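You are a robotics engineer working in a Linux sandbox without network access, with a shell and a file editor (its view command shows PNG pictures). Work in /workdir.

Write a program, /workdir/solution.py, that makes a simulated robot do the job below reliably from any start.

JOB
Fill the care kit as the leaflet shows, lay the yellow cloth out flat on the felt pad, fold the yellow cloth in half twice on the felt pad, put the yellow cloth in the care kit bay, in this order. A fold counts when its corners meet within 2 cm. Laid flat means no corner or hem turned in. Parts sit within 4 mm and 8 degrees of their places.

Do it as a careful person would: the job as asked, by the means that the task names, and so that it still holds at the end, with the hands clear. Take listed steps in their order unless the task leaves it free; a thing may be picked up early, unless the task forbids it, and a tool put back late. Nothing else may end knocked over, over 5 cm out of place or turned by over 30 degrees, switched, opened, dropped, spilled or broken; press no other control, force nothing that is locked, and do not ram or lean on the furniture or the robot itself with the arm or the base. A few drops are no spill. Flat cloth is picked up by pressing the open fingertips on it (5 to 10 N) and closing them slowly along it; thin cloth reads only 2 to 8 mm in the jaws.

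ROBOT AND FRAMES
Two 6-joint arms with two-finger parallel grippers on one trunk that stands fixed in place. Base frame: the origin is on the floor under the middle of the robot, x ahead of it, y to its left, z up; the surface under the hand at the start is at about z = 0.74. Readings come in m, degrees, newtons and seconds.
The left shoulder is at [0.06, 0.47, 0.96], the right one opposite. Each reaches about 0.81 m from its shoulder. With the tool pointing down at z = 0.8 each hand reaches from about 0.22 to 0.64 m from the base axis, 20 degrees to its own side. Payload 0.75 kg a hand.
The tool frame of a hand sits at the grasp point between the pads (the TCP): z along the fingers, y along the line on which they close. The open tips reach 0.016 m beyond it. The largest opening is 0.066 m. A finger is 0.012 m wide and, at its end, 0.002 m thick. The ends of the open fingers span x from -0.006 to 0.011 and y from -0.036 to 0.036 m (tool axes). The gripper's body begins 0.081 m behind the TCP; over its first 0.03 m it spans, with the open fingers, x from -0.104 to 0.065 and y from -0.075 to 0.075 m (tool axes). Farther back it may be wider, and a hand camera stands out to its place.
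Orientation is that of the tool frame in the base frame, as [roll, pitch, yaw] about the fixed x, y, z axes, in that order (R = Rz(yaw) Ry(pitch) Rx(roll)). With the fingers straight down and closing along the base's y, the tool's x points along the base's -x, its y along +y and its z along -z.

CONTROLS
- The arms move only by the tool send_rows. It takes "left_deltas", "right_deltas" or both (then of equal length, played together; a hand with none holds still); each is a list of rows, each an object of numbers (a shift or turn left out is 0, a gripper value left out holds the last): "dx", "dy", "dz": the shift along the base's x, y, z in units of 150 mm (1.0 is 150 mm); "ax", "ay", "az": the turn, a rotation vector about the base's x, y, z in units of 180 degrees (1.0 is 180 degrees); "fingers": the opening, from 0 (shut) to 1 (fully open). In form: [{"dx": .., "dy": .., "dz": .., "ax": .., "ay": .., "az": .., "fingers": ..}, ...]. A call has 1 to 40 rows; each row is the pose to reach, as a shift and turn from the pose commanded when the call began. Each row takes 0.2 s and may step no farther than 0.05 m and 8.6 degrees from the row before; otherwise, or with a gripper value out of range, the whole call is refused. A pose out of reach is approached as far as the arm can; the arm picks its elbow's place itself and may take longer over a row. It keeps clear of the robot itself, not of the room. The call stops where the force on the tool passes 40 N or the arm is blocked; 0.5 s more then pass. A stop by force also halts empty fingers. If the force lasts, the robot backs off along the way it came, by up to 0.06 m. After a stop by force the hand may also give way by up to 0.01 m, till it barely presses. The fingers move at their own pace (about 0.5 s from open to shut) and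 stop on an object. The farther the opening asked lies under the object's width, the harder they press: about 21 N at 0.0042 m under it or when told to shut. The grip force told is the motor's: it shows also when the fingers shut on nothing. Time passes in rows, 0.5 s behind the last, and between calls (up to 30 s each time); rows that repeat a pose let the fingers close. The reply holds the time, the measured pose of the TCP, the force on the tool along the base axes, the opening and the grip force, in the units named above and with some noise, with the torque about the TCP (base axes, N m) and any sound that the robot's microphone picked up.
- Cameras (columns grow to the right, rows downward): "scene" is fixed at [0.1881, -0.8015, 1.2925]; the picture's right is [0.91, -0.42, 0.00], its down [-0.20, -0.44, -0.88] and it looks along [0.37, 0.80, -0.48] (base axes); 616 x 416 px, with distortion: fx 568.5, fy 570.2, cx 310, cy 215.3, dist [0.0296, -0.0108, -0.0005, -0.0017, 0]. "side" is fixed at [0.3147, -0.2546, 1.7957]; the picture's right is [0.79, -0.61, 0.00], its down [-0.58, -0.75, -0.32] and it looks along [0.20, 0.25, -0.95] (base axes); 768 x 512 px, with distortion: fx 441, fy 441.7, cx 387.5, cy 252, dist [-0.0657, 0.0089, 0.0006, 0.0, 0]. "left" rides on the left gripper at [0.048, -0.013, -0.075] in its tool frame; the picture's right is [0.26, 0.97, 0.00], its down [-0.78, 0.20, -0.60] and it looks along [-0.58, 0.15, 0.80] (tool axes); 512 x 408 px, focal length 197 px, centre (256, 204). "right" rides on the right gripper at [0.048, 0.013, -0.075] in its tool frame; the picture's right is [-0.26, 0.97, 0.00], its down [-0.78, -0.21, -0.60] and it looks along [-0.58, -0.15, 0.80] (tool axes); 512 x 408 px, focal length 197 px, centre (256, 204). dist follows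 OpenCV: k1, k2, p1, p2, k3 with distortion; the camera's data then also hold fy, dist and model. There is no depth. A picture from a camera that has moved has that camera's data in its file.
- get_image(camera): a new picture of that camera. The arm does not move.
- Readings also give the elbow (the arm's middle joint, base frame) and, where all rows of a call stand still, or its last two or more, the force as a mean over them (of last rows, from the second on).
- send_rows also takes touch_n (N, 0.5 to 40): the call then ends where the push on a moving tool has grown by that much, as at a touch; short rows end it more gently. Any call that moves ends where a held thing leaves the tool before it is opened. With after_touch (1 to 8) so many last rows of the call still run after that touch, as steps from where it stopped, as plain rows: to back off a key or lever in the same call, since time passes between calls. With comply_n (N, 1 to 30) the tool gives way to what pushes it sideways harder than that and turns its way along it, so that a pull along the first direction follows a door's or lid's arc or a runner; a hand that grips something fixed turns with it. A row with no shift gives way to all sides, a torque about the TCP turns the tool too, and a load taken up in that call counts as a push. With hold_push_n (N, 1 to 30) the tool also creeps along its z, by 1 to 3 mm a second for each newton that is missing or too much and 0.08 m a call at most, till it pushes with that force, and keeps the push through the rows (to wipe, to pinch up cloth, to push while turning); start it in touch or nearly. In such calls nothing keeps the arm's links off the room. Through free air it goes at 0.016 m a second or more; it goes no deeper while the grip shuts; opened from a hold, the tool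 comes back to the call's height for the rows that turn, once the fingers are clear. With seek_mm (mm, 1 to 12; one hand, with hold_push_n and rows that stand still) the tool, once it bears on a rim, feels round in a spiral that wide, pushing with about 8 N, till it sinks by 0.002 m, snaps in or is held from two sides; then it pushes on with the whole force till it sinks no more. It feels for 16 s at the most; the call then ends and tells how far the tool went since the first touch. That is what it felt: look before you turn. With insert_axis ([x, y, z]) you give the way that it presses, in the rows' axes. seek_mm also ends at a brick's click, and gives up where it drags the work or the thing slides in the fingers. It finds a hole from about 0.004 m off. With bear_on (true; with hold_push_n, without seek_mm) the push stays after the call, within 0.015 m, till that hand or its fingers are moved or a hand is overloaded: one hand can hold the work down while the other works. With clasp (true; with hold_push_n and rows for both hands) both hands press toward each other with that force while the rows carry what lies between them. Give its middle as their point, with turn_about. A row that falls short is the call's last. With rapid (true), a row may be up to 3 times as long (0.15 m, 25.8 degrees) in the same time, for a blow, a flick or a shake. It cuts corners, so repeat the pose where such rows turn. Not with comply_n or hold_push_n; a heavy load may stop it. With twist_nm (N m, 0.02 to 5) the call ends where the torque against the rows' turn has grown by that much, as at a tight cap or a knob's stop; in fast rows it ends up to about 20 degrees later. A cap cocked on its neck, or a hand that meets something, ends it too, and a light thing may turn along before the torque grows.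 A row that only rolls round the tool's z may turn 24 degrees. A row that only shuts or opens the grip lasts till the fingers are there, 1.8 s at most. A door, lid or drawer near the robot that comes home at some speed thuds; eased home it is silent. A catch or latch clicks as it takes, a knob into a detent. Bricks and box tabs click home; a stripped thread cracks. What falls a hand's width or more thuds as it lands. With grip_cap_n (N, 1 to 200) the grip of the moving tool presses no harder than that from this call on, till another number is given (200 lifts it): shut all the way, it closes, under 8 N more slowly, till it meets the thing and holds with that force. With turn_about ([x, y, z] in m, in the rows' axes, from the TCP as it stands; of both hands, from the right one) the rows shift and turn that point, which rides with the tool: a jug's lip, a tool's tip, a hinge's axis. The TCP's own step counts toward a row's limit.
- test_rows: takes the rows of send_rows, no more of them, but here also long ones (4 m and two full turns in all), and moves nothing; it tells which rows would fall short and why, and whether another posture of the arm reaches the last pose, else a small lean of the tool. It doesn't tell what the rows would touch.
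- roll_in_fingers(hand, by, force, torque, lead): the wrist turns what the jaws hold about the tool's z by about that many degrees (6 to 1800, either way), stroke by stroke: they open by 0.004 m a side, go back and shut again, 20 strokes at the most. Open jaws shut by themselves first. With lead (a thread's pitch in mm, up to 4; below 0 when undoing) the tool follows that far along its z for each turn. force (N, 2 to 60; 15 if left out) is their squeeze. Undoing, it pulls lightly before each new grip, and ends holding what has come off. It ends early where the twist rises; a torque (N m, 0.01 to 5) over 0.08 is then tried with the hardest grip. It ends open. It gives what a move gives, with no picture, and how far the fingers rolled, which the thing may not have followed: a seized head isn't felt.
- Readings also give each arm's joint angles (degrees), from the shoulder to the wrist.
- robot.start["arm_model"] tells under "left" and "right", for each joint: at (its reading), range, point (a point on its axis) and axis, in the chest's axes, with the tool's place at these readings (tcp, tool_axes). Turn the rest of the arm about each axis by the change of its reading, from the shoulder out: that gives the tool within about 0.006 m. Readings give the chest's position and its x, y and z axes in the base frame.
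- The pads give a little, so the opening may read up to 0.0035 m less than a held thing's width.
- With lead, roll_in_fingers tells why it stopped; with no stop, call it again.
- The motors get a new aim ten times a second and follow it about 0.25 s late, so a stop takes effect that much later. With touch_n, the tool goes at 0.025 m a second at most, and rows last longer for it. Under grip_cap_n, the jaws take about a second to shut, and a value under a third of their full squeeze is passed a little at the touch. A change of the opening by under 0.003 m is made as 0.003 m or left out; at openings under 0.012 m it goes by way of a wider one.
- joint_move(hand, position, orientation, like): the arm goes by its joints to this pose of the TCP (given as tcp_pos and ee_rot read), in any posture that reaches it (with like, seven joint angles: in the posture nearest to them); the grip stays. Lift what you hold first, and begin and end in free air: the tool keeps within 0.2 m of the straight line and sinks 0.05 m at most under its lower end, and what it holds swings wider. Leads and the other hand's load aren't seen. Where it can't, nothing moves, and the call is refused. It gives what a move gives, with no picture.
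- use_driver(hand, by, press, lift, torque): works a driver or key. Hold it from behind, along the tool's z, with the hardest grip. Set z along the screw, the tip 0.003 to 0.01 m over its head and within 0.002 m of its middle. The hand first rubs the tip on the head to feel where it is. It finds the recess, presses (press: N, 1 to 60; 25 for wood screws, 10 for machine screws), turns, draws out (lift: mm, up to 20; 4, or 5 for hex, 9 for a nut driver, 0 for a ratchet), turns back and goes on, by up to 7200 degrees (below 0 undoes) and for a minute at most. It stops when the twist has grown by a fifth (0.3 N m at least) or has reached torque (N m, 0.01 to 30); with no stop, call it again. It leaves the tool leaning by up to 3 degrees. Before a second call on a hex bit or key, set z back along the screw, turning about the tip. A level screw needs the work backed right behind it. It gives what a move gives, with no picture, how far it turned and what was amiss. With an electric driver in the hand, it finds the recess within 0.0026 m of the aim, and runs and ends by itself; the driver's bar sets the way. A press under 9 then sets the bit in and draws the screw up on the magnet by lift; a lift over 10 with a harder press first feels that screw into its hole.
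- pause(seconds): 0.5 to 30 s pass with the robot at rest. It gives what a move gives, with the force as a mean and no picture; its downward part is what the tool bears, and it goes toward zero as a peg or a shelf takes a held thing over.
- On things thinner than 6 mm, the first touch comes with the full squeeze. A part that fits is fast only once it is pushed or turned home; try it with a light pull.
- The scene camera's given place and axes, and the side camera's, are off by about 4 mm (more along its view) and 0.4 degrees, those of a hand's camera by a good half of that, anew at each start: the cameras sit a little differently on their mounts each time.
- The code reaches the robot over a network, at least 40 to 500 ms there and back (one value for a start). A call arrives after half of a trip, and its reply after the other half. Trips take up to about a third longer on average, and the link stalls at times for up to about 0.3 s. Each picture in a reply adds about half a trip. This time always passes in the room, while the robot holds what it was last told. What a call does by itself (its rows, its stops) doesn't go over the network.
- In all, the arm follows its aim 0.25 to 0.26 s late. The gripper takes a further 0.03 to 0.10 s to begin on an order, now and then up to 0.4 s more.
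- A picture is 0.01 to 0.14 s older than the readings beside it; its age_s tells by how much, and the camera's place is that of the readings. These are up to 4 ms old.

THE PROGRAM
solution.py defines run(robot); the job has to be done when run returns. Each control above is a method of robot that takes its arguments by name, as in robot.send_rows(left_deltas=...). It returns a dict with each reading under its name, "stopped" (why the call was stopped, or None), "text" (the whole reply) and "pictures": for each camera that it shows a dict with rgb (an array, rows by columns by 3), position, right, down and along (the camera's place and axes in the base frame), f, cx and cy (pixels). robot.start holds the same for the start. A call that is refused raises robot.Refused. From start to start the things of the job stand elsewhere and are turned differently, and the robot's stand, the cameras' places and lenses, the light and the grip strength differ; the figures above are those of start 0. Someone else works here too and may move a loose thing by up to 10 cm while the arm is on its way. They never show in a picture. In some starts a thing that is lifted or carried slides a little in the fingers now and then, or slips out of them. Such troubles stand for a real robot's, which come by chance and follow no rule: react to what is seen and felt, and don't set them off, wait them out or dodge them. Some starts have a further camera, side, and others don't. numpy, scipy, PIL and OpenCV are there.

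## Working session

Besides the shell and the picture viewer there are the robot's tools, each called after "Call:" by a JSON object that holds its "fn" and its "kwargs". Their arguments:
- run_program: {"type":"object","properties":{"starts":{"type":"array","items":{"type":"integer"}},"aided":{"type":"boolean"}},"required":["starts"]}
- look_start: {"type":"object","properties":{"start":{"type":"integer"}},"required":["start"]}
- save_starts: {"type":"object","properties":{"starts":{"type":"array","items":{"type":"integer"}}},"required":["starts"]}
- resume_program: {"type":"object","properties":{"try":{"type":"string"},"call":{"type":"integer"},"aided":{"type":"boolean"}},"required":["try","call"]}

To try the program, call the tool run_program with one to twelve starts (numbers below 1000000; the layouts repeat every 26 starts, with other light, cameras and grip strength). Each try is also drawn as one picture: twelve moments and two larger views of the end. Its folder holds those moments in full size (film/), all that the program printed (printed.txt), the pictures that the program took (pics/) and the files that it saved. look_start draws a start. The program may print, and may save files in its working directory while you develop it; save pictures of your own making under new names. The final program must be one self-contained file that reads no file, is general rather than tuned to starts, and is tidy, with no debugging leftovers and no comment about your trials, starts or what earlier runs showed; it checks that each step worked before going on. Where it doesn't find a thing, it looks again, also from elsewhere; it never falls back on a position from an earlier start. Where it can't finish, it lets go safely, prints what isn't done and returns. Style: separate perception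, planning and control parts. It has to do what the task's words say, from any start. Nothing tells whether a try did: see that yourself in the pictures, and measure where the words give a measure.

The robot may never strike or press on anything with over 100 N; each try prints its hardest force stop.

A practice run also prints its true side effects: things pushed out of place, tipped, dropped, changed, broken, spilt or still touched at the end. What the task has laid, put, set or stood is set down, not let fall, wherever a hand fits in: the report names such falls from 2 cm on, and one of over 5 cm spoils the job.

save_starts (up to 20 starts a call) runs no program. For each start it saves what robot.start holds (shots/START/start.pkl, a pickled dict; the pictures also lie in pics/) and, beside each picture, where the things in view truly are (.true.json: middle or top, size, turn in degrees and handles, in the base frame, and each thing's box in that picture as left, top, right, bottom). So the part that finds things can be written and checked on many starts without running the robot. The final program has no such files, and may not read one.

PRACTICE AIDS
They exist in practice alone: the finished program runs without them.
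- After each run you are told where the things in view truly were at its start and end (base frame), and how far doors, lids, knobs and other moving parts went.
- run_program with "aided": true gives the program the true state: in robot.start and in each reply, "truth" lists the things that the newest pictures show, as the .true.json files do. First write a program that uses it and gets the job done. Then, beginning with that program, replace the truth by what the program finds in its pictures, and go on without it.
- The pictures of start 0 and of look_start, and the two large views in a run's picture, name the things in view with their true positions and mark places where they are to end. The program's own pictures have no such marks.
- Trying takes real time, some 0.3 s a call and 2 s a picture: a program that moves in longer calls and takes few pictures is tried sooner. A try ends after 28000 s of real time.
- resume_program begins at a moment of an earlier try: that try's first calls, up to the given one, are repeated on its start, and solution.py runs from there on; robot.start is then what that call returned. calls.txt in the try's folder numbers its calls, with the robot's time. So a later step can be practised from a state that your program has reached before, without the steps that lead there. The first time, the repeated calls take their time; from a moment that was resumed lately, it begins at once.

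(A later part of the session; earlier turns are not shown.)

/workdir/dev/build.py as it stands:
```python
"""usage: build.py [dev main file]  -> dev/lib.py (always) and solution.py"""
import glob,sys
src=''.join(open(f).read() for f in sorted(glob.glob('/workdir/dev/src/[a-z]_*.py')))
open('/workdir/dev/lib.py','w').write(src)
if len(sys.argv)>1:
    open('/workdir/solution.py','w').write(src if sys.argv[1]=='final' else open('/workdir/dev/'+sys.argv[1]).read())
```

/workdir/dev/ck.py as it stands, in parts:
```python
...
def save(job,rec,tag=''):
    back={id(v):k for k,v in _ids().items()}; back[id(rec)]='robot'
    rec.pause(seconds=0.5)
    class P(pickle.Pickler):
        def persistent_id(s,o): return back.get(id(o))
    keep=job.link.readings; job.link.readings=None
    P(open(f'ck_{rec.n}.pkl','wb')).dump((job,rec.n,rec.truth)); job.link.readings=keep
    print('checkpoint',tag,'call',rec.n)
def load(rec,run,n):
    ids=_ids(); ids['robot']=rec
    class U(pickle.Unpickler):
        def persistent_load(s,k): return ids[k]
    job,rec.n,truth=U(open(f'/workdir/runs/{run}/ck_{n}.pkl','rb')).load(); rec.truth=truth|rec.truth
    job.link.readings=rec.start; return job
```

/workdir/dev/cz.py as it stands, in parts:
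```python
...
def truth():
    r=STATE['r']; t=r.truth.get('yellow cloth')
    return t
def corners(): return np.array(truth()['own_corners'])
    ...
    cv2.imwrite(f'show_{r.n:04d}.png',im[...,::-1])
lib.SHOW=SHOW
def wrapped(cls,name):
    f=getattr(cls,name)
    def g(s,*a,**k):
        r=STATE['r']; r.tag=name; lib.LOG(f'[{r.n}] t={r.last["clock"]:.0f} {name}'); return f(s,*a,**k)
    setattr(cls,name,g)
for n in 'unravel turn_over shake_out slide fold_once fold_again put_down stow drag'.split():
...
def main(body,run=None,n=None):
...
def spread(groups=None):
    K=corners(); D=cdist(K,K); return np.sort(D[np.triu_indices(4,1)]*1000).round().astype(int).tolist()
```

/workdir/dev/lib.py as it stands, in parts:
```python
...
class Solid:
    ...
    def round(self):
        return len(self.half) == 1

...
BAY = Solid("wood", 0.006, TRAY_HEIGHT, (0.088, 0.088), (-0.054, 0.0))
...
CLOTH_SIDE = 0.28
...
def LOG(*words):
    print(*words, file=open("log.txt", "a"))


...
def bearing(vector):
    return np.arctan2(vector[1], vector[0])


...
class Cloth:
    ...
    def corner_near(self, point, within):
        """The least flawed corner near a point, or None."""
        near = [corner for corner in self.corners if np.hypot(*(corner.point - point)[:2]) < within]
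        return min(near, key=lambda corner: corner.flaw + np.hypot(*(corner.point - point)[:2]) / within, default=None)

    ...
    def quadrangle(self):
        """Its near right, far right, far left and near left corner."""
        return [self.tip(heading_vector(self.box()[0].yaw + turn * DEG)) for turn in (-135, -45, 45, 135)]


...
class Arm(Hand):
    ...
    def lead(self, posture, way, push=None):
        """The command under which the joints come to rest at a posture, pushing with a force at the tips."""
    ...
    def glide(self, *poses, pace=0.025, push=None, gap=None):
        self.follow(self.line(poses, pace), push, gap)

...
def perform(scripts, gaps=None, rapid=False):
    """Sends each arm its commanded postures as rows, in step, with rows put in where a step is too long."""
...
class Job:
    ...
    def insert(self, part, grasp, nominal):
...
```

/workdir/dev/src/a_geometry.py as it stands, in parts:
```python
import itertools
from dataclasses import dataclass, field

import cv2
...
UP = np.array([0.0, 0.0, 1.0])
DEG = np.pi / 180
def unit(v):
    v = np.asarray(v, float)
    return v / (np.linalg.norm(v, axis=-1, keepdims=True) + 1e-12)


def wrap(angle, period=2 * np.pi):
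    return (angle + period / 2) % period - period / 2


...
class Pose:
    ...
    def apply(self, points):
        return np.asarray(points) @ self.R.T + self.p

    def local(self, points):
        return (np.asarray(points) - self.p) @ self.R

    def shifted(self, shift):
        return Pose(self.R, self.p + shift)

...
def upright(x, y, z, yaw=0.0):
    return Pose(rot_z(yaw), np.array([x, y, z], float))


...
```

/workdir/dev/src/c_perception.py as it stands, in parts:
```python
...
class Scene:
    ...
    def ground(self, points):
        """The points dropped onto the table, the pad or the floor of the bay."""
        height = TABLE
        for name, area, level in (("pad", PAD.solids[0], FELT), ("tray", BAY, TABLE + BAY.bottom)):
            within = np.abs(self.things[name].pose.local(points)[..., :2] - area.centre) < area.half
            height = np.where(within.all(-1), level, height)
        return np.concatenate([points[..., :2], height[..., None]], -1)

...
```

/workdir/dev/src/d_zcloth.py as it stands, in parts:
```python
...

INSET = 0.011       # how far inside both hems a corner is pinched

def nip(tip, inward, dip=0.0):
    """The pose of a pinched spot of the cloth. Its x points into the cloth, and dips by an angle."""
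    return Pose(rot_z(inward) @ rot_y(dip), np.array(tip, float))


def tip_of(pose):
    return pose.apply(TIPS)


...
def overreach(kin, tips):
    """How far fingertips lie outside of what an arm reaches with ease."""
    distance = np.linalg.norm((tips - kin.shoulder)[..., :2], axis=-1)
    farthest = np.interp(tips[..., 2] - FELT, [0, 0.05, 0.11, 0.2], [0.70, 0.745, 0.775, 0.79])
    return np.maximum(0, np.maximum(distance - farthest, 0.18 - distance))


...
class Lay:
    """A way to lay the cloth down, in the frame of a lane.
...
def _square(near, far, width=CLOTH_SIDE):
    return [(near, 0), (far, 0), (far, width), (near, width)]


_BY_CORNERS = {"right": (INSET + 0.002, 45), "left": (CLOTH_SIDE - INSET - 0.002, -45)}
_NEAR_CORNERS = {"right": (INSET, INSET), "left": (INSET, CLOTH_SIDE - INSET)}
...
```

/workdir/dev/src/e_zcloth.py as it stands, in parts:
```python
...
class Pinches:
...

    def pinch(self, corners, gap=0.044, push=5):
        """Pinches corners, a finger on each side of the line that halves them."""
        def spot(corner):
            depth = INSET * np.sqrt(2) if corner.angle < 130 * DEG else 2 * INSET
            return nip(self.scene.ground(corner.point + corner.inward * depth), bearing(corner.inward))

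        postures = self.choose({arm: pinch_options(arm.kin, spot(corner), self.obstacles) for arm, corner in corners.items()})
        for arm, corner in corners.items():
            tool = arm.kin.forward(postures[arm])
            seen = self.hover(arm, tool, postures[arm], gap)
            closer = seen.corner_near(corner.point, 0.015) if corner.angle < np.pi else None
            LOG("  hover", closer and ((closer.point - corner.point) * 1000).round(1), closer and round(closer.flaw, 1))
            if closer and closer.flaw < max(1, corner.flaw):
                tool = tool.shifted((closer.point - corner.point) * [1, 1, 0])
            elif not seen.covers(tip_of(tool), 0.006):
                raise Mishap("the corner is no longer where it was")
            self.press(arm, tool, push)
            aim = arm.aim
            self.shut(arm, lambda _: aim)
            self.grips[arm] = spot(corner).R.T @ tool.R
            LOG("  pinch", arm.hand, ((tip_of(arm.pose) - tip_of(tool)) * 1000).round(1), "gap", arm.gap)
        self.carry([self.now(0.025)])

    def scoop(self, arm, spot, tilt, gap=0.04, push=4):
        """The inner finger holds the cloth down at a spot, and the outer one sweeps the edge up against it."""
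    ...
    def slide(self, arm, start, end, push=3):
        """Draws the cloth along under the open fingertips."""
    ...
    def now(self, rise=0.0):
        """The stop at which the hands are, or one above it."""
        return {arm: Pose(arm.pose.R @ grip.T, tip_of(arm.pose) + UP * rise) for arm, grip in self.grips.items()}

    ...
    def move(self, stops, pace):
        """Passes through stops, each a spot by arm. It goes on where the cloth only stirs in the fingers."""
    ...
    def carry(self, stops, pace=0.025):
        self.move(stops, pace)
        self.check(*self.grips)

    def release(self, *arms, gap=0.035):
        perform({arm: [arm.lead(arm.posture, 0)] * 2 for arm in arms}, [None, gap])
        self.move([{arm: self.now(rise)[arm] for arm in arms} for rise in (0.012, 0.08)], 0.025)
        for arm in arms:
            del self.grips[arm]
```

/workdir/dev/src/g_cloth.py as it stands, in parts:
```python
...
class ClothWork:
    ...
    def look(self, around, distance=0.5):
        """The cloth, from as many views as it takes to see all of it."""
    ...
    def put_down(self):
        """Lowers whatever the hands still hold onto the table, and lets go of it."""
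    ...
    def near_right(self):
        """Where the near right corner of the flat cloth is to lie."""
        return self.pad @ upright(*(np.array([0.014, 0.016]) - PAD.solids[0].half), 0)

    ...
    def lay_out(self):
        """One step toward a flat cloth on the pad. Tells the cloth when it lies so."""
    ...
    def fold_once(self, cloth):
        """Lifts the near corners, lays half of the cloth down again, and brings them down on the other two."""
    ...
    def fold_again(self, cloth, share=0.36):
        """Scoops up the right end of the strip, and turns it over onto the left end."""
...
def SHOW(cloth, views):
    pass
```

```bash
cd /workdir; cat dev/src/f_job.py dev/src/g_cloth.py; cat dev/m_c3.py dev/m_c2.py dev/m_fill.py dev/ck.py dev/rec.py
```

```text
# ======================================================================================
# The job
# ======================================================================================


class Job:
    def __init__(self, robot):
        self.link = Link(robot)
        self.calibration = Calibration(("left", "right"), Scene.LANDMARKS)
        self.left, self.right = self.arms = [Arm(self.link, hand, self.calibration) for hand in ("left", "right")]
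        self.scene = Scene(self.link, self.calibration)
        self.parked = set()
        self.held = None

    # ---- getting about

    def other(self, arm):
        return self.left if arm is self.right else self.right

    def obstacles(self, arm):
        return self.scene.others() + [Limb(self.other(arm))]

    def travel(self, arm, posture):
        """Swings an arm to a posture. The other one makes way if it has to, and can."""
        other = self.other(arm)
        if other.gap > 0.02 and clearance(arm.kin, np.linspace(arm.posture, posture, 12)[3:], OPENING, [Limb(other)]).min() < 0.01:
            self.park(other)
        self.parked.discard(arm)
        for stop in route(arm.kin, arm.posture, posture, self.obstacles(arm), self.held):
            arm.swing(stop)

    def park(self, arm):
        if arm not in self.parked:
            pose = Pose(tool_rotation(0, 15 * DEG), np.array([0.38, arm.kin.shoulder[1], 1.0]))
            for stop in route(arm.kin, arm.posture, arm.kin.inverse(pose, Kinematics.EASY), self.obstacles(arm)):
                arm.swing(stop)
            self.parked.add(arm)

    def look_at(self, arm, target, distance, turn=0, lean=5, alone=True):
        if alone:
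            self.park(self.other(arm))
        posture = viewpoint(arm, np.array(target), distance, turn * DEG, lean * DEG, self.obstacles(arm))
        if posture is None:
            raise Mishap("there is no place to look from")
        self.travel(arm, posture)
        if arm.gap < OPENING - 0.002:
            arm.grip(OPENING)
        return self.scene.look(arm)

    # ---- the survey

    def find_landmark(self, name, arm, targets):
        for target in targets:
            if self.scene.find_landmark(name, arm, self.look_at(arm, [*target, TABLE], 0.38)):
                return self.scene.things[name].pose.p
        raise Mishap(f"the {name} is not found")

    def survey(self):
        """Finds the things, and calibrates each arm by views of them from unlike postures."""
        tray = self.find_landmark("tray", self.right, [(0.53, -0.08), (0.5, 0.1), (0.55, -0.3)])
        for view in ((0.28, 60, 0), (0.30, -50, 20), (0.33, 0, 40)):
            self.look_at(self.right, tray, *view)
        for view in ((0.32, 0, 15), (0.30, -40, 35)):
            self.look_at(self.left, tray, *view)
        pad = self.find_landmark("pad", self.left, [(0.55, tray[1] + 0.32), (0.55, 0.4), (0.5, 0.15)])
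        views = [self.look_at(self.left, pad, *view) for view in ((0.30, 60, 0), (0.30, -60, 10), (0.33, 20, 30))]
        views += self.overview()
        self.scene.find("leaflet", views)
        views = views[3:]
        for name in ["stick block"] + [part.name for part in PARTS if not part.swatch]:
            self.scene.find(name, views)
        self.scene.find_sticks(views)

    def overview(self):
        x, y, _ = self.scene.things["tray"].pose.p
        return [self.look_at(self.right, [x + ahead, y + aside, TABLE], 0.30, turn, 5)
                for ahead, aside, turn in ((-0.07, -0.2, 0), (0.1, -0.15, 50), (0.15, -0.22, 0))]

    # ---- the parts

    def pick(self, part, grasp):
        arm, planned = grasp.arm, self.scene.things[part.name].pose
        held = Thing(part.shape, grasp.tool.inverse() @ planned)
        hover = hover_pose(arm.kin, grasp, self.scene.others())
        self.park(self.other(arm))
        arm.grip(grasp.gap)
        self.travel(arm, arm.kin.inverse(aloft(hover), grasp.posture, reach=0.6035))
        arm.glide(hover)
        if not self.scene.refine(part.name, self.scene.look(arm)):
            raise Mishap(f"the {part.name} is no longer where it was")
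        tool = self.scene.things[part.name].pose @ held.pose.inverse()
        arm.glide(tool.raised(0.02), tool, pace=0.015)
        arm.settle(tool, PADS, tolerance=0.0008, tries=2)
        arm.grip(0)
        miss = tool.step_to(arm.pose)
        miss = np.r_[(tool.R.T @ miss[:3]) * [1, 1, 0], (tool.R.T @ miss[3:]) * [1, 0, 1]]
        held = Thing(part.shape, Pose(rot_exp(miss[:3]), miss[3:]).inverse() @ held.pose)
        del self.scene.things[part.name]
        LOG(f"  gripped {arm.gap * 1000:.1f} of {grasp.width * 1000:.1f}")
        self.held = held
        arm.glide(arm.pose.raised(0.02), pace=0.007)
        self.check_hold(arm, grasp.width)

    def check_hold(self, arm, width):
        if abs(arm.gap - width + 0.0015) > 0.004:
            self.held = None
            raise Mishap("the part is not in the fingers")
        held = self.scene.fit_held(arm.pose, self.scene.look(arm, self.held), self.held)
        if held is None:
            raise Mishap("the part is not made out in the fingers")
        self.held = held

    def insert(self, part, grasp, nominal):
        arm = grasp.arm
        seat = self.scene.things["tray"].pose.inverse() @ grasp.tool @ nominal
        depth = TRAY_HEIGHT - part.pocket.bottom

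        def tool(height):
            return (self.scene.things["tray"].pose @ seat).raised(depth + height) @ self.held.pose.inverse()

        arm.glide(aloft(arm.pose, self.held))
        self.travel(arm, arm.kin.inverse(aloft(tool(0), self.held), grasp.posture, reach=0.6035))
        arm.glide(tool(0.02))
        self.check_hold(arm, grasp.width)
        for attempt in range(9):
            arm.glide(tool(0.004), pace=0.01)
            self.check_hold(arm, grasp.width)
            aside = 0.0013 * heading_vector(2.4 * attempt) * (attempt > 1)
            arm.settle(tool(0.003).shifted(aside), self.held.pose.p)
            LOG("  before", self.foot(arm, seat) - [0, 0, 1000 * depth])
            arm.glide(tool(-0.0055).shifted(aside), pace=0.004)
            LOG("  down", self.foot(arm, seat) - [0, 0, 1000 * depth])
            if self.foot(arm, seat)[2] < 1000 * depth - 2:
                arm.glide(tool(-depth - 0.0005), pace=0.004)
                LOG("  floor", self.foot(arm, seat))
                if self.foot(arm, seat)[2] < 3.5:
                    break
        self.calibration.loosen("tray", [0.2 * DEG, 0.0007, 0.0007])
        arm.grip(grasp.gap)
        self.held = None
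        self.scene.riders[part.name] = seat
        arm.glide(arm.pose.raised(0.02), pace=0.007)
        arm.glide(aloft(arm.pose))
        self.scene.look(arm)

    def foot(self, arm, seat):
        return ((self.scene.things["tray"].pose.local((arm.pose @ self.held.pose).p) - seat.p) * 1000).round(1)

    def bring(self, part):
        start = self.scene.things[part.name].pose
        goal = self.scene.things["tray"].pose @ part.seat
        pick, place, pose = plan_carry(self.arms, part, start, goal, self.scene.others(part.name))
        LOG(part.name, pick.hold, round(pick.cost, 1), round(place.cost, 1), pose is goal)
        self.pick(part, pick)
        self.insert(part, place, pick.tool.inverse() @ start)


# ======================================================================================
# The job: the cloth
# ======================================================================================


def is_flat(cloth):
    corners = cloth.quadrangle()
    points = np.array([corner.point for corner in corners])
    sides = np.linalg.norm(points - np.roll(points, 1, 0), axis=1)
    LOG("flat?", round(cloth.area / CLOTH_SIDE ** 2, 3), sides.round(3), [round(float(corner.flaw), 1) for corner in corners])
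    return cloth.area > 0.93 * CLOTH_SIDE ** 2 and sides.min() > 0.93 * CLOTH_SIDE and all(corner.flaw < 1.6 for corner in corners)


class ClothWork:
    def __init__(self, job):
        self.job, self.scene = job, job.scene
        self.left, self.right = self.arms = job.arms
        self.hands = Pinches(job.scene, job.travel)

    @property
    def pad(self):
        pose = self.scene.things["pad"].pose
        return upright(*pose.p[:2], FELT, wrap(pose.yaw, np.pi))

    def view(self, arm, target, distance):
        """A view from above, square to the table, with the other hand blanked out."""
        other = self.job.other(arm)
        turn = -15 - bearing(target - arm.kin.shoulder) / DEG if arm is self.left else 0
        view = self.job.look_at(arm, target, distance, turn, -5, alone=other not in self.hands.grips)
        view.hide_arm(other)
        return view

    def look(self, around, distance=0.5):
        """The cloth, from as many views as it takes to see all of it."""
        views, places = [], [around, self.pad.p, self.pad.p - [0.22, 0, 0], self.scene.things["tray"].pose.p]
        while places and len(views) < 5:
            place = places.pop(0)
            arm = self.right if place[1] < -0.03 and not self.hands.grips else self.left
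            views.append(self.view(arm, place, distance))
            cloth = Cloth(views, self.scene)
            SHOW(cloth, views)
            if cloth.found and (not cloth.cut.any() or self.hands.grips or len(views) == 5):
                return cloth
            if cloth.found:
                places.insert(0, cloth.outline[cloth.cut].mean(0))
        raise Mishap("the cloth is not found")

    def lay(self, lay, wish, **options):
        """Lifts the cloth and lays it down in the lane nearest to a wished one."""
        lane = lay.lane(self.scene, self.arms, wish, **options)
        stops = lay.stops(lane, self.arms)
        self.hands.carry(stops[:1], pace=0.035)
        self.job.link.call("pause", seconds=1.0)
        self.hands.carry(stops[1:])
        return lane

    def put_down(self):
        """Lowers whatever the hands still hold onto the table, and lets go of it."""
        if self.hands.grips:
            stop = self.hands.now()
            for arm, spot in stop.items():
                spot.p = self.scene.ground(spot.p) + UP * 0.02
                while overreach(arm.kin, spot.p) > 0 and spot.p[0] > self.scene.table_edge + 0.04:
                    spot.p[0] -= 0.01
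            self.hands.move([stop], 0.025)
            self.hands.release(*stop)

    # ---- laying it out

    def near_right(self):
        """Where the near right corner of the flat cloth is to lie."""
        return self.pad @ upright(*(np.array([0.014, 0.016]) - PAD.solids[0].half), 0)

    def near_corners(self, cloth):
        """Two corners, one for each hand, that lie a side apart with the cloth beyond them; or None."""
        corners = cloth.corners + [cloth.tip(heading_vector(turn * DEG)) for turn in (-135, 135)]
        pairs = []
        for right, left in itertools.permutations(corners, 2):
            across = left.point - right.point
            onward = unit(np.cross(across, UP))
            if (0.84 < np.linalg.norm(across) / CLOTH_SIDE < 1.05 and across[1] > 0.15
                    and ((cloth.outline - right.point) @ onward).min() > -0.035
                    and max(overreach(self.right.kin, right.point), overreach(self.left.kin, left.point)) < 0.015):
                pairs.append({self.right: right, self.left: left})
        return min(pairs, key=lambda pair: sum(min(corner.flaw, 5) for corner in pair.values()), default=None)

    def open_hem(self, cloth):
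        """A point of a hem, a little way from a corner that lies open; or None."""
        options = []
        for corner in cloth.corners:
            for edge, other, length in zip(corner.edges, corner.edges[::-1], corner.lengths):
                along = min(length - 0.027, 0.06)
                hem = Corner.straight(corner.point + edge * along, unit(other - edge * (other @ edge)))
                if corner.flaw < 1 and along > 0.03:
                    cost = min(pinch_options(self.left.kin, nip(hem.point, bearing(hem.inward)), self.hands.obstacles)[1], default=np.inf)
                    options.append((corner.flaw + (0.06 - along) / 0.03 + cost / 8, hem))
        return min([option for option in options if np.isfinite(option[0])], key=lambda option: option[0], default=(0, None))[1]

    def unravel(self, hem):
        """From a hem to the corner that hangs lowest, and on to its neighbour; then the other two corners lie open."""
        self.hands.pinch({self.left: hem})
        lane = self.lay(TRAIL, self.near_right() @ upright(-0.07, 0.03, 0, 80 * DEG))
        trailing = Cloth([view := self.view(self.right, lane.p, 0.27)], self.scene)
        SHOW(trailing, [view])
        if not trailing.found:
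            raise Mishap("no corner trails")
        self.hands.pinch({self.right: trailing.tip(-lane.R[:, 0])})
        lane = self.lay(TRIANGLE, self.near_right() @ upright(-0.08, 0.02, 0))
        self.hands.release(self.left)
        self.hands.pinch({self.left: self.look(lane.apply([0.15, 0.18, 0]), 0.36).tip(lane.R[:, 0])})
        return self.turn_over()

    def turn_over(self):
        lane = self.lay(OUTWARD, self.near_right() @ upright(-0.07, 0.02, 0))
        self.hands.release(*self.arms)
        return lane.apply([0.1, 0.14, 0])

    def shake_out(self, cloth):
        raise NotImplementedError

    def slide(self, cloth, shift):
        """One stroke that draws the cloth along by its leading edge."""
        way = unit(shift * [1, 1, 0])
        offsets = cloth.outline - cloth.middle
        start = cloth.outline[np.argmax(unit(offsets * [1, 1, 0]) @ way)]
        start = start - way * (0.025 + 0.035 * np.abs(np.sin(2 * (bearing(way) - cloth.box()[0].yaw))))
        self.hands.slide(self.left, start, start + way * min(np.linalg.norm(shift[:2]) + 0.015, 0.11))

    def lay_out(self):
        """One step toward a flat cloth on the pad. Tells the cloth when it lies so."""
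        cloth = self.look(self.around)
        self.around = cloth.middle
        if is_flat(cloth):
            beyond = np.abs(self.pad.local(cloth.outline)[:, :2]).max(0) - PAD.solids[0].half
            if beyond.max() < -0.002:
                return cloth
            shift = self.near_right().apply([CLOTH_SIDE / 2, CLOTH_SIDE / 2, 0]) - cloth.middle
            self.slide(cloth, shift)
            self.around = cloth.middle + shift / 2
        elif pair := self.near_corners(cloth):
            self.hands.pinch(pair)
            if max(corner.flaw for corner in pair.values()) < 1.3:
                self.around = self.lay(FLAT, self.near_right()).apply([0.14, 0.14, 0])
                self.hands.release(*self.arms)
            else:
                self.around = self.turn_over()
        elif hem := self.open_hem(cloth):
            self.around = self.unravel(hem)
        else:
            self.shake_out(cloth)
        return None

    # ---- folding it

    def fold_once(self, cloth):
        """Lifts the near corners, lays half of the cloth down again, and brings them down on the other two."""
        right, _, _, left = cloth.quadrangle()
        self.hands.pinch({self.right: right, self.left: left})
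        lane = self.lay(HALF, self.near_right() @ upright(0.03, 0.01, 0))
        stop = {}
        for arm, outward in ((self.right, -135), (self.left, 135)):
            below = Cloth([view := self.scene.look(arm)], self.scene)
            SHOW(below, [view])
            outward = lane.yaw + outward * DEG
            corner = below.tip(heading_vector(outward))
            LOG("  below", lane.local(corner.point).round(3), corner.flaw)
            stop[arm] = nip(self.scene.ground(corner.point - heading_vector(outward) * INSET * np.sqrt(2)) + UP * 0.008, outward + np.pi)
        self.hands.carry([stop], pace=0.015)
        self.hands.release(*self.arms)
        return self.look(lane.apply([0.07, 0.14, 0]), 0.36)

    def fold_again(self, cloth, share=0.36):
        """Scoops up the right end of the strip, and turns it over onto the left end."""
        near, far, far_goal, near_goal = (corner.point for corner in cloth.quadrangle())
        way = unit(near_goal - near)
        start = self.scene.ground(near + share * (far - near) + way * 0.02)
        end = self.scene.ground(near_goal + share * (far_goal - near_goal) - way * 0.018)
        self.hands.scoop(self.left, nip(start, bearing(way)), 1.3 * DEG)
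        self.hands.carry([{self.left: nip(start + (end - start) * done + UP * height, bearing(way), dip * DEG)}
                          for done, height, dip in ARCH])
        self.hands.release(self.left, gap=0.03)
        return self.look(end - way * 0.05, 0.28)


ARCH = [(0.01, 0.025, 0), (0.12, 0.07, 0), (0.3, 0.11, 0), (0.5, 0.125, 0), (0.7, 0.11, 10), (0.88, 0.07, 20), (1, 0.035, 25), (1, 0.012, 20)]


def SHOW(cloth, views):
    pass
import sys; sys.path.insert(0,'/workdir/dev')
from cz import *
def flat(i): return Lay([(0.325+i, 0.31), (0.325+i, 0.28-i), (0.25+i, 0.24-i), (0.05+i, 0.035), (i, 0.007)], {"right": (i+.001, 45), "left": (.28-i-.001, -45)}, lib._square(0, 0.31))
def body(J,W,r):
    H=W.hands; L,R=J.arms
    def spread_release(gap):
        LOG([tip_of(a.pose).round(3) for a in (L,R)],[a.gap for a in (L,R)],[(a.posture/DEG).round() for a in (L,R)]); r.tag='end'; J.link.picture('left'); J.link.picture('right'); LOG(corners().round(3).tolist())
        for a in (L,R):
            now=H.now()[a]; t=a.pose.shifted(J.scene.ground(now.p)-now.p)
            a.glide(t,pace=.01,push=-UP*4); aim=a.aim; gs=list(np.linspace(0,gap,int(gap/.005)+1)[1:])
            perform({a:[aim]*len(gs)},gs)
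        r.tag='open'; J.link.picture('left'); J.link.picture('right'); H.release(L,R,gap=gap)
    for k,(i,gap) in enumerate(((.02,.036),(.011,.044),(.016,.028))):
        cloth=W.look(W.around); pair=W.near_corners(cloth)
        lib.INSET=i; H.pinch(pair,gap=gap); lane=W.lay(flat(i),W.near_right()); spread_release(gap+.012)
        r.tag=f'{i} {gap}'; cloth=W.look(lane.apply([.14,.14,0])); is_flat(cloth); ck.save(J,r)
        if k<2: lib.INSET=.011; H.pinch(W.near_corners(cloth)); W.around=W.turn_over()
run=main(body,'077_start0',93)
import sys; sys.path.insert(0,'/workdir/dev')
from cz import *
def body(J,W,r):
    for k in range(6):
        ck.save(J,r)
        try: cloth=W.lay_out()
        except Mishap as e: LOG('MISHAP',e); W.put_down(); continue
        if cloth: break
    else: return
    cloth=W.fold_once(cloth); LOG(spread()); ck.save(J,r)
    cloth=W.fold_again(cloth); LOG(spread())
run=main(body,'071_start0',49)
import sys; sys.path.insert(0,'/workdir/dev')
from lib import *
from rec import *
import traceback,dbg
def run(robot):
    r=Rec(robot); J=Job(r)
    try:
        J.survey(); print('survey done',r.last['clock'],r.n)
        for p in PARTS:
            r.tag=p.name; J.bring(p); t=r.truth[p.name]; T=r.truth['care kit tray']
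            LOG(' TRUE',(upright(*T['centre'][:2],TABLE,(T['yaw']+90)*DEG).local([*t['centre'][:2],t['foot_top_z'][0]])*1000).round(1),t['tilt'],t['yaw']-T['yaw'],T['centre'],r.last['clock'],r.n)
    except Exception: traceback.print_exc(file=sys.stdout)
    r.done(); dbg.dump()
"""checkpoints of a Job for resume_program (development only)"""
import pickle,glob,lib
def _ids():
    d={'shape:'+n:s for n,s in lib.SHAPES.items()}; d.update({'part:'+p.name:p for p in lib.PARTS}); return d
def save(job,rec,tag=''):
    back={id(v):k for k,v in _ids().items()}; back[id(rec)]='robot'
    rec.pause(seconds=0.5)
    class P(pickle.Pickler):
        def persistent_id(s,o): return back.get(id(o))
    keep=job.link.readings; job.link.readings=None
    P(open(f'ck_{rec.n}.pkl','wb')).dump((job,rec.n,rec.truth)); job.link.readings=keep
    print('checkpoint',tag,'call',rec.n)
def load(rec,run,n):
    ids=_ids(); ids['robot']=rec
    class U(pickle.Unpickler):
        def persistent_load(s,k): return ids[k]
    job,rec.n,truth=U(open(f'/workdir/runs/{run}/ck_{n}.pkl','rb')).load(); rec.truth=truth|rec.truth
    job.link.readings=rec.start; return job
"""recording wrapper round the robot (development only)"""
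import pickle,time,numpy as np
MODEL=pickle.load(open('/workdir/shots/0/start.pkl','rb'))['arm_model']
class Rec:
    def __init__(s,robot):
        s._r=robot; s.Refused=robot.Refused; s.start=robot.start; s.log=[]; s.n=0; s.truth={}; s.last={k:v for k,v in robot.start.items() if k!='pictures'}; s.t0=time.time(); s.tag=''
        s._t(robot.start)
    def _t(s,r):
        for t in r.get('truth') or []: s.truth[t['name']]=t
    def __getattr__(s,name):
        f=getattr(s._r,name)
        def g(**kw):
            s.n+=1; r=f(**kw); s._t(r)
            if name=='get_image':
                c=kw['camera']; s.log.append(dict(cam=c,pic=r['pictures'][c],read=s.last,truth=dict(s.truth),tag=s.tag,n=s.n))
            else: s.last={k:v for k,v in r.items() if k not in('pictures','truth')}
            return r
        return g
    def done(s,**extra):
        pickle.dump(dict(start=s.start,log=s.log,**extra),open('log.pkl','wb')); print('real',round(time.time()-s.t0),'sim',s.last['clock'],'calls',s.n,'pics',len(s.log))
```

View /workdir/start0/pics/000_side.png

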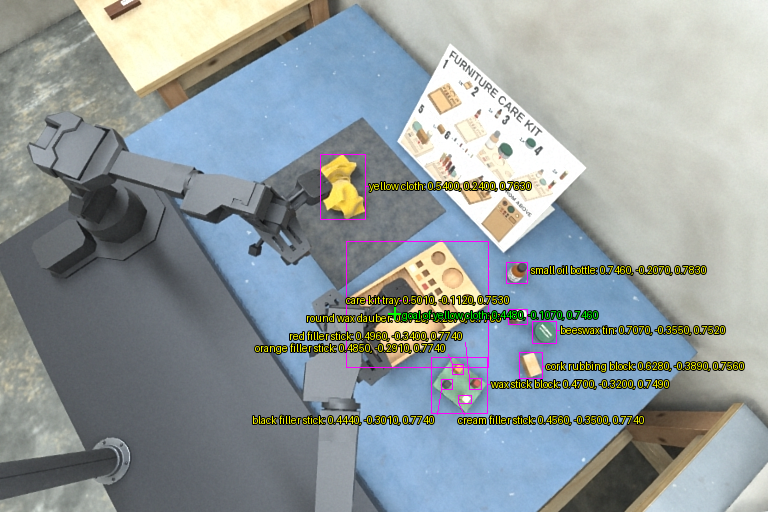

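```bash
cd /workdir; python - <<'E'
import json,glob
for s in range(26):
    T={}
    for f in glob.glob(f'shots/{s}/pics/*.true.json'):
        d=json.load(open(f))
        for t in (d if isinstance(d,list) else d.get('things',d.get('truth'))): T[t['name']]=t
    if s==0: print(list(T)); print(T['yellow cloth'])
    print(s,*[(n[:4],[round(v,3) for v in T[n]['centre'][:2]],T[n].get('yaw')) for n in T if any(k in n for k in('tray','pad','cloth'))])
E
```

```text
['care kit tray', 'small oil bottle', 'beeswax tin', 'round wax dauber', 'cork rubbing block', 'cream filler stick', 'orange filler stick', 'red filler stick', 'black filler stick', 'yellow cloth', 'felt pad', 'care kit bay', 'wax stick block']
{'name': 'yellow cloth', 'centre': [0.54, 0.24, 0.763], 'corners': [[0.48, 0.21, 0.769], [0.56, 0.159, 0.744], [0.612, 0.332, 0.748], [0.536, 0.326, 0.748]], 'top_z': 0.796, 'own_corners': [[0.505, 0.229, 0.744], [0.56, 0.159, 0.744], [0.48, 0.21, 0.769], [0.612, 0.332, 0.748]], 'lies_open': 0.2, 'box': [248, 178, 315, 229]}Traceback (most recent call last):
  File "<stdin>", line 8, in <module>
KeyError: 'centre'
```

```bash
cd /workdir; grep -n "def " dev/cx.py dev/cy.py | head -50; grep -ln "bay" runs/06*/solution.py runs/07*/solution.py 2>/dev/null | head; ls runs/079_start0 | head -30; cat dev/ss.py dev/tips.py
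```

```text
dev/cx.py:8:    def __init__(s,robot,run,n):
dev/cx.py:10:    def truth(s,tag=''):
dev/cx.py:14:    def snap(s,tag='',cams=('side',)):
dev/cx.py:18:    def rot(s,p,psi=None,least=0,reach=.585):
dev/cx.py:25:    def pose(s,p,psi=None,least=0):
dev/cx.py:27:    def tip(s): return s.a.pose.apply(TIPS)
dev/cx.py:28:    def away(s):
dev/cx.py:30:    def pinch(s,xy,psi=None,least=0,gap=.04,depth=.012,z=PT,rows=8):
dev/cx.py:38:    def carry(s,pts,psi=None,least=0,pace=.02):
dev/cx.py:40:    def corners(s): return np.array(s.r.truth['yellow cloth']['own_corners'])+[-.004,.003,0]
dev/cx.py:41:    def shut(s,rows=8):
dev/cx.py:47:    def nip(s,xy,h=.004,psi=None,gap=.055,least=0):
dev/cx.py:51:    def slide(s,pts,push=3,gap=0.,psi=None,pace=.012):
dev/cx.py:56:    def sweep(s,pts,h=.004,gap=0.,psi=None,pace=.012):
dev/cx.py:61:    def park(s): s.J.parked.discard(s.a); s.J.park(s.a)
dev/cx.py:62:    def head(s,p,d,period=np.pi):
dev/cx.py:64:    def scoop(s,hem,inward,bite=.02,gap=.04,push=4,roll=1.3,layers=1):
dev/cx.py:66:        def P(g):
dev/cx.py:77:    def bis(s,i):
dev/cx.py:79:    def take(s,i,n=None,h=None,inset=.014):
dev/cx.py:87:    def arc(s,p,q,height,psi,psi2=None,end=.012):
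dev/cx.py:93:    def release(s,gap=.03): s.a.grip(gap)
dev/cx.py:94:def main(body,run,n):
dev/cx.py:95:    def run_(robot):
dev/cx.py:101:def _gfold(s,p,q,psi,k=1.0,psi2=None,end=.012,round_=.3):
dev/cx.py:108:def _top(s,tag,at=(.53,.22),d=.30,turn=0):
dev/cx.py:111:def reaching(kin,tip,turn=0.,lean=0.,out=0.,reach=.592):
dev/cx.py:117:def stance(kin,tip,inward,backs=(0,1),things=()):
dev/cx.py:124:def _turn(s,a):
dev/cx.py:126:def _lean(s,a): return np.arccos(-a.pose.R[2,2])/DEG
dev/cx.py:128:def _both(s,ways,pace=.025,rapid=False):
dev/cx.py:142:def _travel(self,arm,posture):
dev/cx.py:145:def _use(s,h): s.a=getattr(s.J,h)
dev/cx.py:147:def _open2(s,gap=.04): perform({a:[a._lead(a.posture,0)]*2 for a in s.J.arms},[None,gap])
dev/cx.py:149:def solo(on):
dev/cx.py:152:def _grab(s,hand,p,inward,gap=.044,push=4,backs=(0,1),h=None):
dev/cx.py:159:def _at(s,hand,p,inward,out=0):
dev/cx.py:161:def _air(s,hand,p,inward,out=0):
dev/cx.py:163:def _up(s,hand,h): a=getattr(s.J,hand); return [*(a.pose.apply(TIPS)+UP*h),*a.st]
dev/cx.py:166:def _tturn(s,hand,p,n,period=np.pi):
dev/cx.py:169:def _one(s,hand,ways,pace=.025):
dev/cx.py:177:def _rightaway(s):
dev/cx.py:180:def _near(s):
dev/cx.py:182:def _grab2(s,K,r,l,inset=.012):
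dev/cx.py:185:def _W(s,x,z,y,f=None,D=.262,yaw=0):
dev/cx.py:188:def _sure(s,hand,p,n,inset=.015,**k):
dev/cx.py:195:def _grab2(s,K,r,l,inset=.015):
dev/cy.py:6:def ang(v): return np.arctan2(v[1],v[0])
dev/cy.py:8:    def __init__(s,robot,run,n):
dev/cy.py:10:    def truth(s,tag=''):
runs/068_start0/solution.py
runs/069_start0/solution.py
runs/070_start0/solution.py
calls.txt
ck_128.pkl
ck_183.pkl
ck_222.pkl
film
film.png
log.pkl
log.txt
pics
printed.txt
show_0097.png
show_0127.png
show_0151.png
show_0182.png
show_0207.png
solution.py
"""sheet of the SHOW pictures: ss.py run[,run..] cols size [last n]"""
import sys; from common import *
runs=sorted(glob.glob('/workdir/runs/*'))[-1:] if sys.argv[1]=='last' else sum([sorted(glob.glob(f'/workdir/runs/{r}*')) for r in sys.argv[1].split(',')],[])
cols,size=int(sys.argv[2]),int(sys.argv[3]); ims=[]
for r in runs:
    fs=sorted(glob.glob(r+'/show_*.png'))
    if len(sys.argv)>4: fs=eval('fs['+sys.argv[4]+']')
    for f in fs:
        im=cv2.resize(cv2.imread(f)[...,::-1],(size,size),interpolation=cv2.INTER_AREA); cv2.putText(im,os.path.basename(r).replace('start',''),(2,size-4),0,.35,(255,255,255),1); ims.append(im)
    if len(runs)>1 and not os.environ.get('PACK'): ims+=[np.zeros((size,size,3),np.uint8)]*(-len(ims)%cols)
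save('a',sheet(ims or [np.zeros((20,20,3),np.uint8)],cols))
"""close crops round the fingertips for tagged pictures: tips.py tag,tag cols [run]"""
import sys; from common import *
f=sorted(glob.glob(f'/workdir/runs/{sys.argv[3] if len(sys.argv)>3 else ""}*/log.pkl'))[-1]
L=pickle.load(open(f,'rb'))['log']; ims=[]
for e in L:
    if e['cam'] in('left','right') and e['tag'] in sys.argv[1].split(','):
        im=cv2.resize(e['pic']['rgb'][60:250,136:376],(300,238),interpolation=cv2.INTER_CUBIC); cv2.putText(im,f"{e['n']} {e['cam']} {e['tag']}",(4,14),0,.45,(255,0,0),1); ims.append(im)
a=cv2.imread('/workdir/view/a.png')[...,::-1]
save('a',sheet([sheet(ims,int(sys.argv[2]))],1) if not os.environ.get('ADD') else (lambda b:np.vstack([np.pad(i,((0,0),(0,max(a.shape[1],b.shape[1])-i.shape[1]),(0,0))) for i in (a,b)]))(sheet(ims,int(sys.argv[2]))))
```

```bash
cd /workdir; for r in 068 069 070; do echo == $r; cat runs/${r}_start0/solution.py; cat runs/${r}_start0/log.txt | cut -c1-220 | tail -12; done
```

```text
== 068
import sys; sys.path.insert(0,'/workdir/dev')
from cy import *
def body(c):
    P=c.P; L,R=c.L,c.R; c.J.parked.discard(R); c.snap(); T=c.J.scene.things['tray'].pose; T=upright(*T.p,wrap(T.yaw,np.pi)); B=T@upright(-.054,0,.006)
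    a=np.array([.495,.063+.025,FELT]); P.scoop(L,nip(a,90*DEG),8*DEG,gap=.05); c.snap('scooped',('left',))
    P.carry([{L:nip(a+[0,y,z],90*DEG)} for y,z in((0,.03),(.02,.09),(.03,.17))]); c.snap('hang',('scene',))
    W=lambda v,z:{L:nip(B.apply([0,v,z]),B.yaw+90*DEG)}
    P.carry([W(-.07,.17),W(-.07,.115)]); c.snap('over',('scene',))
    P.carry([W(-.035,.10),W(.01,.07),W(.045,.03),W(.05,.018)]); c.snap('down',('scene',))
    P.release(.03); c.top('bay',B.p[:2],.2)
run=main(body,'065_start0',267)
== 069
import sys; sys.path.insert(0,'/workdir/dev')
from cy import *
def body(c):
    P=c.P; L,R=c.L,c.R; c.J.parked.discard(R); c.snap(); T=c.J.scene.things['tray'].pose; T=upright(*T.p,wrap(T.yaw,np.pi)); B=T@upright(-.054,0,.006)
    a=np.array([.495,.063+.025,FELT]); P.scoop(L,nip(a,90*DEG),8*DEG,gap=.05); c.snap('scooped',('left',))
    P.carry([{L:nip(a+[0,y,z],90*DEG)} for y,z in((0,.03),(.02,.09),(.03,.17))]); c.snap('hang',('scene',))
    W=lambda v,z:{L:nip(B.apply([0,v,z]),B.yaw+90*DEG)}
    P.carry([W(-.07,.17),W(-.07,.115)]); c.snap('over',('scene',))
    P.carry([W(-.035,.10),W(.01,.07),W(.045,.03),W(.05,.018)]); c.snap('down',('scene',))
    P.release(.03); c.top('bay',B.p[:2],.2)
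run=main(body,'065_start0',267)
== 070
import sys; sys.path.insert(0,'/workdir/dev')
from cy import *
def body(c):
    P=c.P; L,R=c.L,c.R; c.J.parked.add(R); R.glide(R.pose.shifted([0,-.12,0]),pace=.04); c.snap(); T=c.J.scene.things['tray'].pose; T=upright(*T.p,wrap(T.yaw,np.pi)); B=T@upright(-.054,0,.006)
    a=np.array([.49,.198-.025,FELT]); P.scoop(L,nip(a,-90*DEG),3*DEG,gap=.05); c.snap('scooped',('left',))
    P.carry([{L:nip(a+[0,y,z],-90*DEG)} for y,z in((0,.03),(-.02,.09),(-.03,.16))]); c.snap('hang',('scene',))
    W=lambda v,z:{L:nip(B.apply([0,v,z]),B.yaw-90*DEG)}
    P.carry([W(-.07,.16),W(-.07,.115)]); c.snap('over',('scene',))
    P.carry([W(-.035,.10),W(.01,.07),W(.045,.03),W(.05,.018)]); c.snap('down',('scene',))
    P.release(.03); c.top('bay',B.p[:2]+[.03,-.03],.24)
run=main(body,'065_start0',267)cat: runs/068_start0/log.txt: No such file or directory
cat: runs/069_start0/log.txt: No such file or directory
cat: runs/070_start0/log.txt: No such file or directory
```

```bash
cd /workdir; python - <<'E'
import re
def sub(f,a,b,n=1):
    s=open(f).read(); assert s.count(a)>=1,(f,a); open(f,'w').write(s.replace(a,b) if n==0 else s.replace(a,b,n))
f='dev/src/e_zcloth.py'
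sub(f,'''    def pinch(self, corners, gap=0.044, push=5):
        """Pinches corners, a finger on each side of the line that halves them."""
        def spot(corner):
            depth = INSET * np.sqrt(2) if corner.angle < 130 * DEG else 2 * INSET
''','''    def pinch(self, corners, inset=INSET, gap=0.036, push=5):
        """Pinches corners, a finger on each side of the line that halves them."""
        def spot(corner):
            depth = inset * np.sqrt(2) if corner.angle < 130 * DEG else 0.022
''')
sub(f,'''seen.corner_near(corner.point, 0.015)''','''seen.corner_near(corner.point, 0.022)''')
sub(f,'''closer and round(closer.flaw, 1))''','''closer and round(closer.flaw, 1), "true", TRUE(corner.point), closer and TRUE(closer.point))''')
s=open(f).read(); s=s[:s.index('    def release(')]+'''    def release(self, *arms, gap=0.048, push=4):
        """Presses the pinches down and smooths them out as the fingers open; then lifts the hands."""
        for arm in arms:
            tip = tip_of(arm.pose)
            with suppress(Interrupted):
                arm.glide(arm.pose.shifted(self.scene.ground(tip) - tip), pace=0.01, push=-UP * push if push else None)
            gaps = list(np.linspace(0, gap, int(gap / 0.005) + 1)[1:])
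            perform({arm: [arm.lead(arm.posture, 0) if arm.aim is None else arm.aim] * len(gaps)}, gaps)
        self.move([{arm: self.now(rise)[arm] for arm in arms} for rise in (0.012, 0.08)], 0.025)
        for arm in arms:
            del self.grips[arm]


def TRUE(point):
    pass
'''
open(f,'w').write(s)
sub('dev/src/a_geometry.py','import itertools\n','import itertools\nfrom contextlib import suppress\n')
f='dev/src/d_zcloth.py'
sub(f,'INSET = 0.011 ','INSET = 0.020 ')
s=open(f).read(); s=s[:s.index('_BY_CORNERS =')]+'''_BY_CORNERS = {"right": (INSET + 0.001, 45), "left": (CLOTH_SIDE - INSET - 0.001, -45)}
_NEAR_CORNERS = {"right": (INSET, INSET), "left": (INSET, CLOTH_SIDE - INSET)}
# From a hem near a corner: the farthest corner trails, and comes to lie at the origin.
TRAIL = Lay([(-0.04, 0.40), (-0.04, 0.35), (0.03, 0.30), (0.26, 0.11)], {"left": (0, 180)},
            [(-0.04, 0), (0.22, -0.07), (0.22, 0.07)], {"right": (0.01, 0)})
# From those two points: a third corner points away from the robot.
TRIANGLE = Lay([(0.27, 0.27), (0.27, 0.22), (0.20, 0.18), (0.04, 0.035), (0, 0.012)], {"right": (0, 60), "left": (0.305, -60)},
               [(0, 0), (0.22, 0.17), (0, 0.33)], {"left": (0.20, 0.17)})
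# From two neighbouring corners: the other two land open, toward the robot.
OUTWARD = Lay([(-0.075, 0.30), (-0.075, 0.26), (-0.01, 0.225), (0.14, 0.09), (0.14, 0.015)],
              {"right": (INSET + 0.004, 135), "left": (CLOTH_SIDE - INSET - 0.004, -135)}, _square(-0.01, 0.18), _NEAR_CORNERS)
FLAT = Lay([(0.345, 0.30), (0.345, 0.26), (0.27, 0.22), (0.07, 0.035), (INSET, 0.007)], _BY_CORNERS, _square(0, 0.31))
HALF = Lay([(-0.05, 0.30), (-0.05, 0.26), (0.02, 0.225), (0.135, 0.10), (0.115, 0.115), (0.04, 0.045)], _BY_CORNERS,
           _square(0, 0.15), _NEAR_CORNERS)
'''
open(f,'w').write(s)
f='dev/src/g_cloth.py'
s=open(f).read()
a=s.index('    def slide('); b=s.index('    def lay_out(')
s=s[:a]+'''    def slide(self, cloth, goal):
        """One stroke that draws the cloth toward a pose of its middle, by the edge that leads."""
        box, sides = cloth.box()
        way = unit(goal.R.T @ (goal.p - box.p) * [1, 1, 0])
        handle = way / np.max(np.abs(way[:2]) / (sides / 2 - 0.025))
        handle = handle - way * 0.035 * np.abs(np.sin(2 * bearing(way)))
        start, end = box.apply(handle), goal.apply(handle)
        stroke = min(np.linalg.norm((end - start)[:2]) + 0.012, 0.12)
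        LOG("  slide", start.round(3), end.round(3), round(box.yaw / DEG))
        self.hands.slide(self.left, start, start + unit((end - start) * [1, 1, 0]) * stroke)

'''+s[b:]
s=s.replace('''            shift = self.near_right().apply([CLOTH_SIDE / 2, CLOTH_SIDE / 2, 0]) - cloth.middle
            self.slide(cloth, shift)
            self.around = cloth.middle + shift / 2
''','''            goal = self.near_right() @ upright(CLOTH_SIDE / 2, CLOTH_SIDE / 2, 0)
            self.slide(cloth, goal)
            self.around = (cloth.middle + goal.p) / 2
''')
a=s.index('\n\nARCH =')
s=s[:a]+'''
    # ---- stowing it

    @property
    def bay(self):
        pose = self.scene.things["tray"].pose @ upright(*BAY.centre, BAY.bottom)
        return upright(*pose.p, wrap(pose.yaw, np.pi / 2))

    def stow(self, cloth, arm, bite=0.025):
        """Scoops up the last crease, and draws the folded cloth after it over the rim into the bay."""
        near, far = (corner.point for corner in cloth.quadrangle()[:2])
        inward = unit(np.cross(UP, far - near))
        start = nip(self.scene.ground((near + far) / 2 + inward * bite), bearing(inward))
        self.hands.scoop(arm, start, 3 * DEG, gap=0.05)
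        first = self.bay.local(start.p)
        path = [(y, z) for y, z in ((0.14, 0.035), (0.10, 0.045), (0.02, 0.04), (-0.05, 0.025), (-0.05, 0.012)) if y < first[1] - 0.01]
        stops = [self.hands.now(0.02)] + [{arm: self.bay @ nip([0, y, z], 90 * DEG)} for y, z in path]
        for stop in stops:
            while overreach(arm.kin, stop[arm].p) > 0.015:
                stop[arm].p[1] += 0.005 * np.sign(arm.kin.shoulder[1])
        LOG("  stow", [self.bay.local(stop[arm].p).round(3).tolist() for stop in stops])
        self.hands.carry(stops, pace=0.015)
        self.hands.release(arm, gap=0.03, push=2)
        return self.look(self.bay.p + [0, 0.03, 0], 0.28)
'''+s[a:]
open(f,'w').write(s)
sub('dev/cz.py','lib.SHOW=SHOW\n','''lib.SHOW=SHOW
def TRUE(p):
    if not truth(): return None
    d=p-corners(); d=d[np.argmin(np.linalg.norm(d,axis=1))]; return (d*1000).round().astype(int).tolist()
lib.TRUE=TRUE
''')
E
cat > dev/m_c2.py <<'E'
import sys; sys.path.insert(0,'/workdir/dev')
from cz import *
def body(J,W,r):
    for k in range(8):
        try: cloth=W.lay_out()
        except Mishap as e: LOG('MISHAP',e); W.put_down(); continue
        if cloth: break
    else: return
    ck.save(J,r)
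    cloth=W.fold_once(cloth); LOG(spread(),corners().round(3).tolist()); ck.save(J,r)
    cloth=W.fold_again(cloth); LOG(spread(),corners().round(3).tolist()); ck.save(J,r)
    cloth=W.stow(cloth,J.left); LOG(spread(),corners().round(3).tolist()); ck.save(J,r)
    cloth=W.stow(cloth,J.right); LOG(spread(),corners().round(3).tolist())
run=main(body,'079_start0',128)
E
python dev/build.py m_c2.py; python -c "import sys; sys.path.insert(0,'dev'); import cz"
```

```text
(no output)
```

Call:
{"fn": "resume_program", "kwargs": {"try": "079_start0", "call": 128, "aided": true}}

```text
start 0: the program ran to its end; ended at 674 s after 204 calls; force stops 0; side effects: none; picture: runs/080_start0/film.png
truly, at the start (base frame, m): care kit tray middle [0.501, -0.112, 0.753], turned -95.0 degrees; small oil bottle middle [0.746, -0.207, 0.783], turned -114.0 degrees; beeswax tin middle [0.707, -0.355, 0.752], turned -89.0 degrees; round wax dauber middle [0.672, -0.287, 0.776], turned -94.0 degrees; cork rubbing block middle [0.628, -0.389, 0.756], turned -110.0 degrees; cream filler stick middle [0.456, -0.35, 0.774], turned -77.0 degrees; orange filler stick middle [0.485, -0.291, 0.774], turned -77.0 degrees; red filler stick middle [0.496, -0.34, 0.774], turned -77.0 degrees; black filler stick middle [0.444, -0.301, 0.774], turned -77.0 degrees; yellow cloth middle [0.54, 0.24, 0.763], its own corners [[0.505, 0.229, 0.744], [0.56, 0.159, 0.744], [0.48, 0.21, 0.769], [0.612, 0.332, 0.748]], 20% lying open; felt pad top [0.555, 0.215, 0.743], turned -90.0 degrees; care kit bay top [0.448, -0.107, 0.746], turned -95.0 degrees; wax stick block middle [0.47, -0.32, 0.749], turned -77.0 degrees
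truly, at the end (base frame, m): care kit tray middle [0.501, -0.112, 0.753], turned -95.0 degrees; small oil bottle middle [0.746, -0.207, 0.783], turned -114.0 degrees; beeswax tin middle [0.707, -0.355, 0.752], turned -89.0 degrees; round wax dauber middle [0.672, -0.287, 0.776], turned -94.0 degrees; cork rubbing block middle [0.628, -0.389, 0.756], turned -110.0 degrees; cream filler stick middle [0.456, -0.35, 0.774], turned -77.0 degrees; orange filler stick middle [0.485, -0.291, 0.774], turned -77.0 degrees; red filler stick middle [0.496, -0.34, 0.774], turned -77.0 degrees; black filler stick middle [0.444, -0.301, 0.774], turned -77.0 degrees; yellow cloth middle [0.458, 0.155, 0.745], its own corners [[0.602, 0.285, 0.744], [0.571, 0.008, 0.741], [0.316, 0.034, 0.748], [0.333, 0.287, 0.747]], 94% lying open; felt pad top [0.555, 0.215, 0.743], turned -90.0 degrees; care kit bay top [0.448, -0.107, 0.746], turned -95.0 degrees; wax stick block middle [0.47, -0.32, 0.749], turned -77.0 degrees
checkpoint  call 332
real 940 sim 673.5 calls 332 pics 25
```

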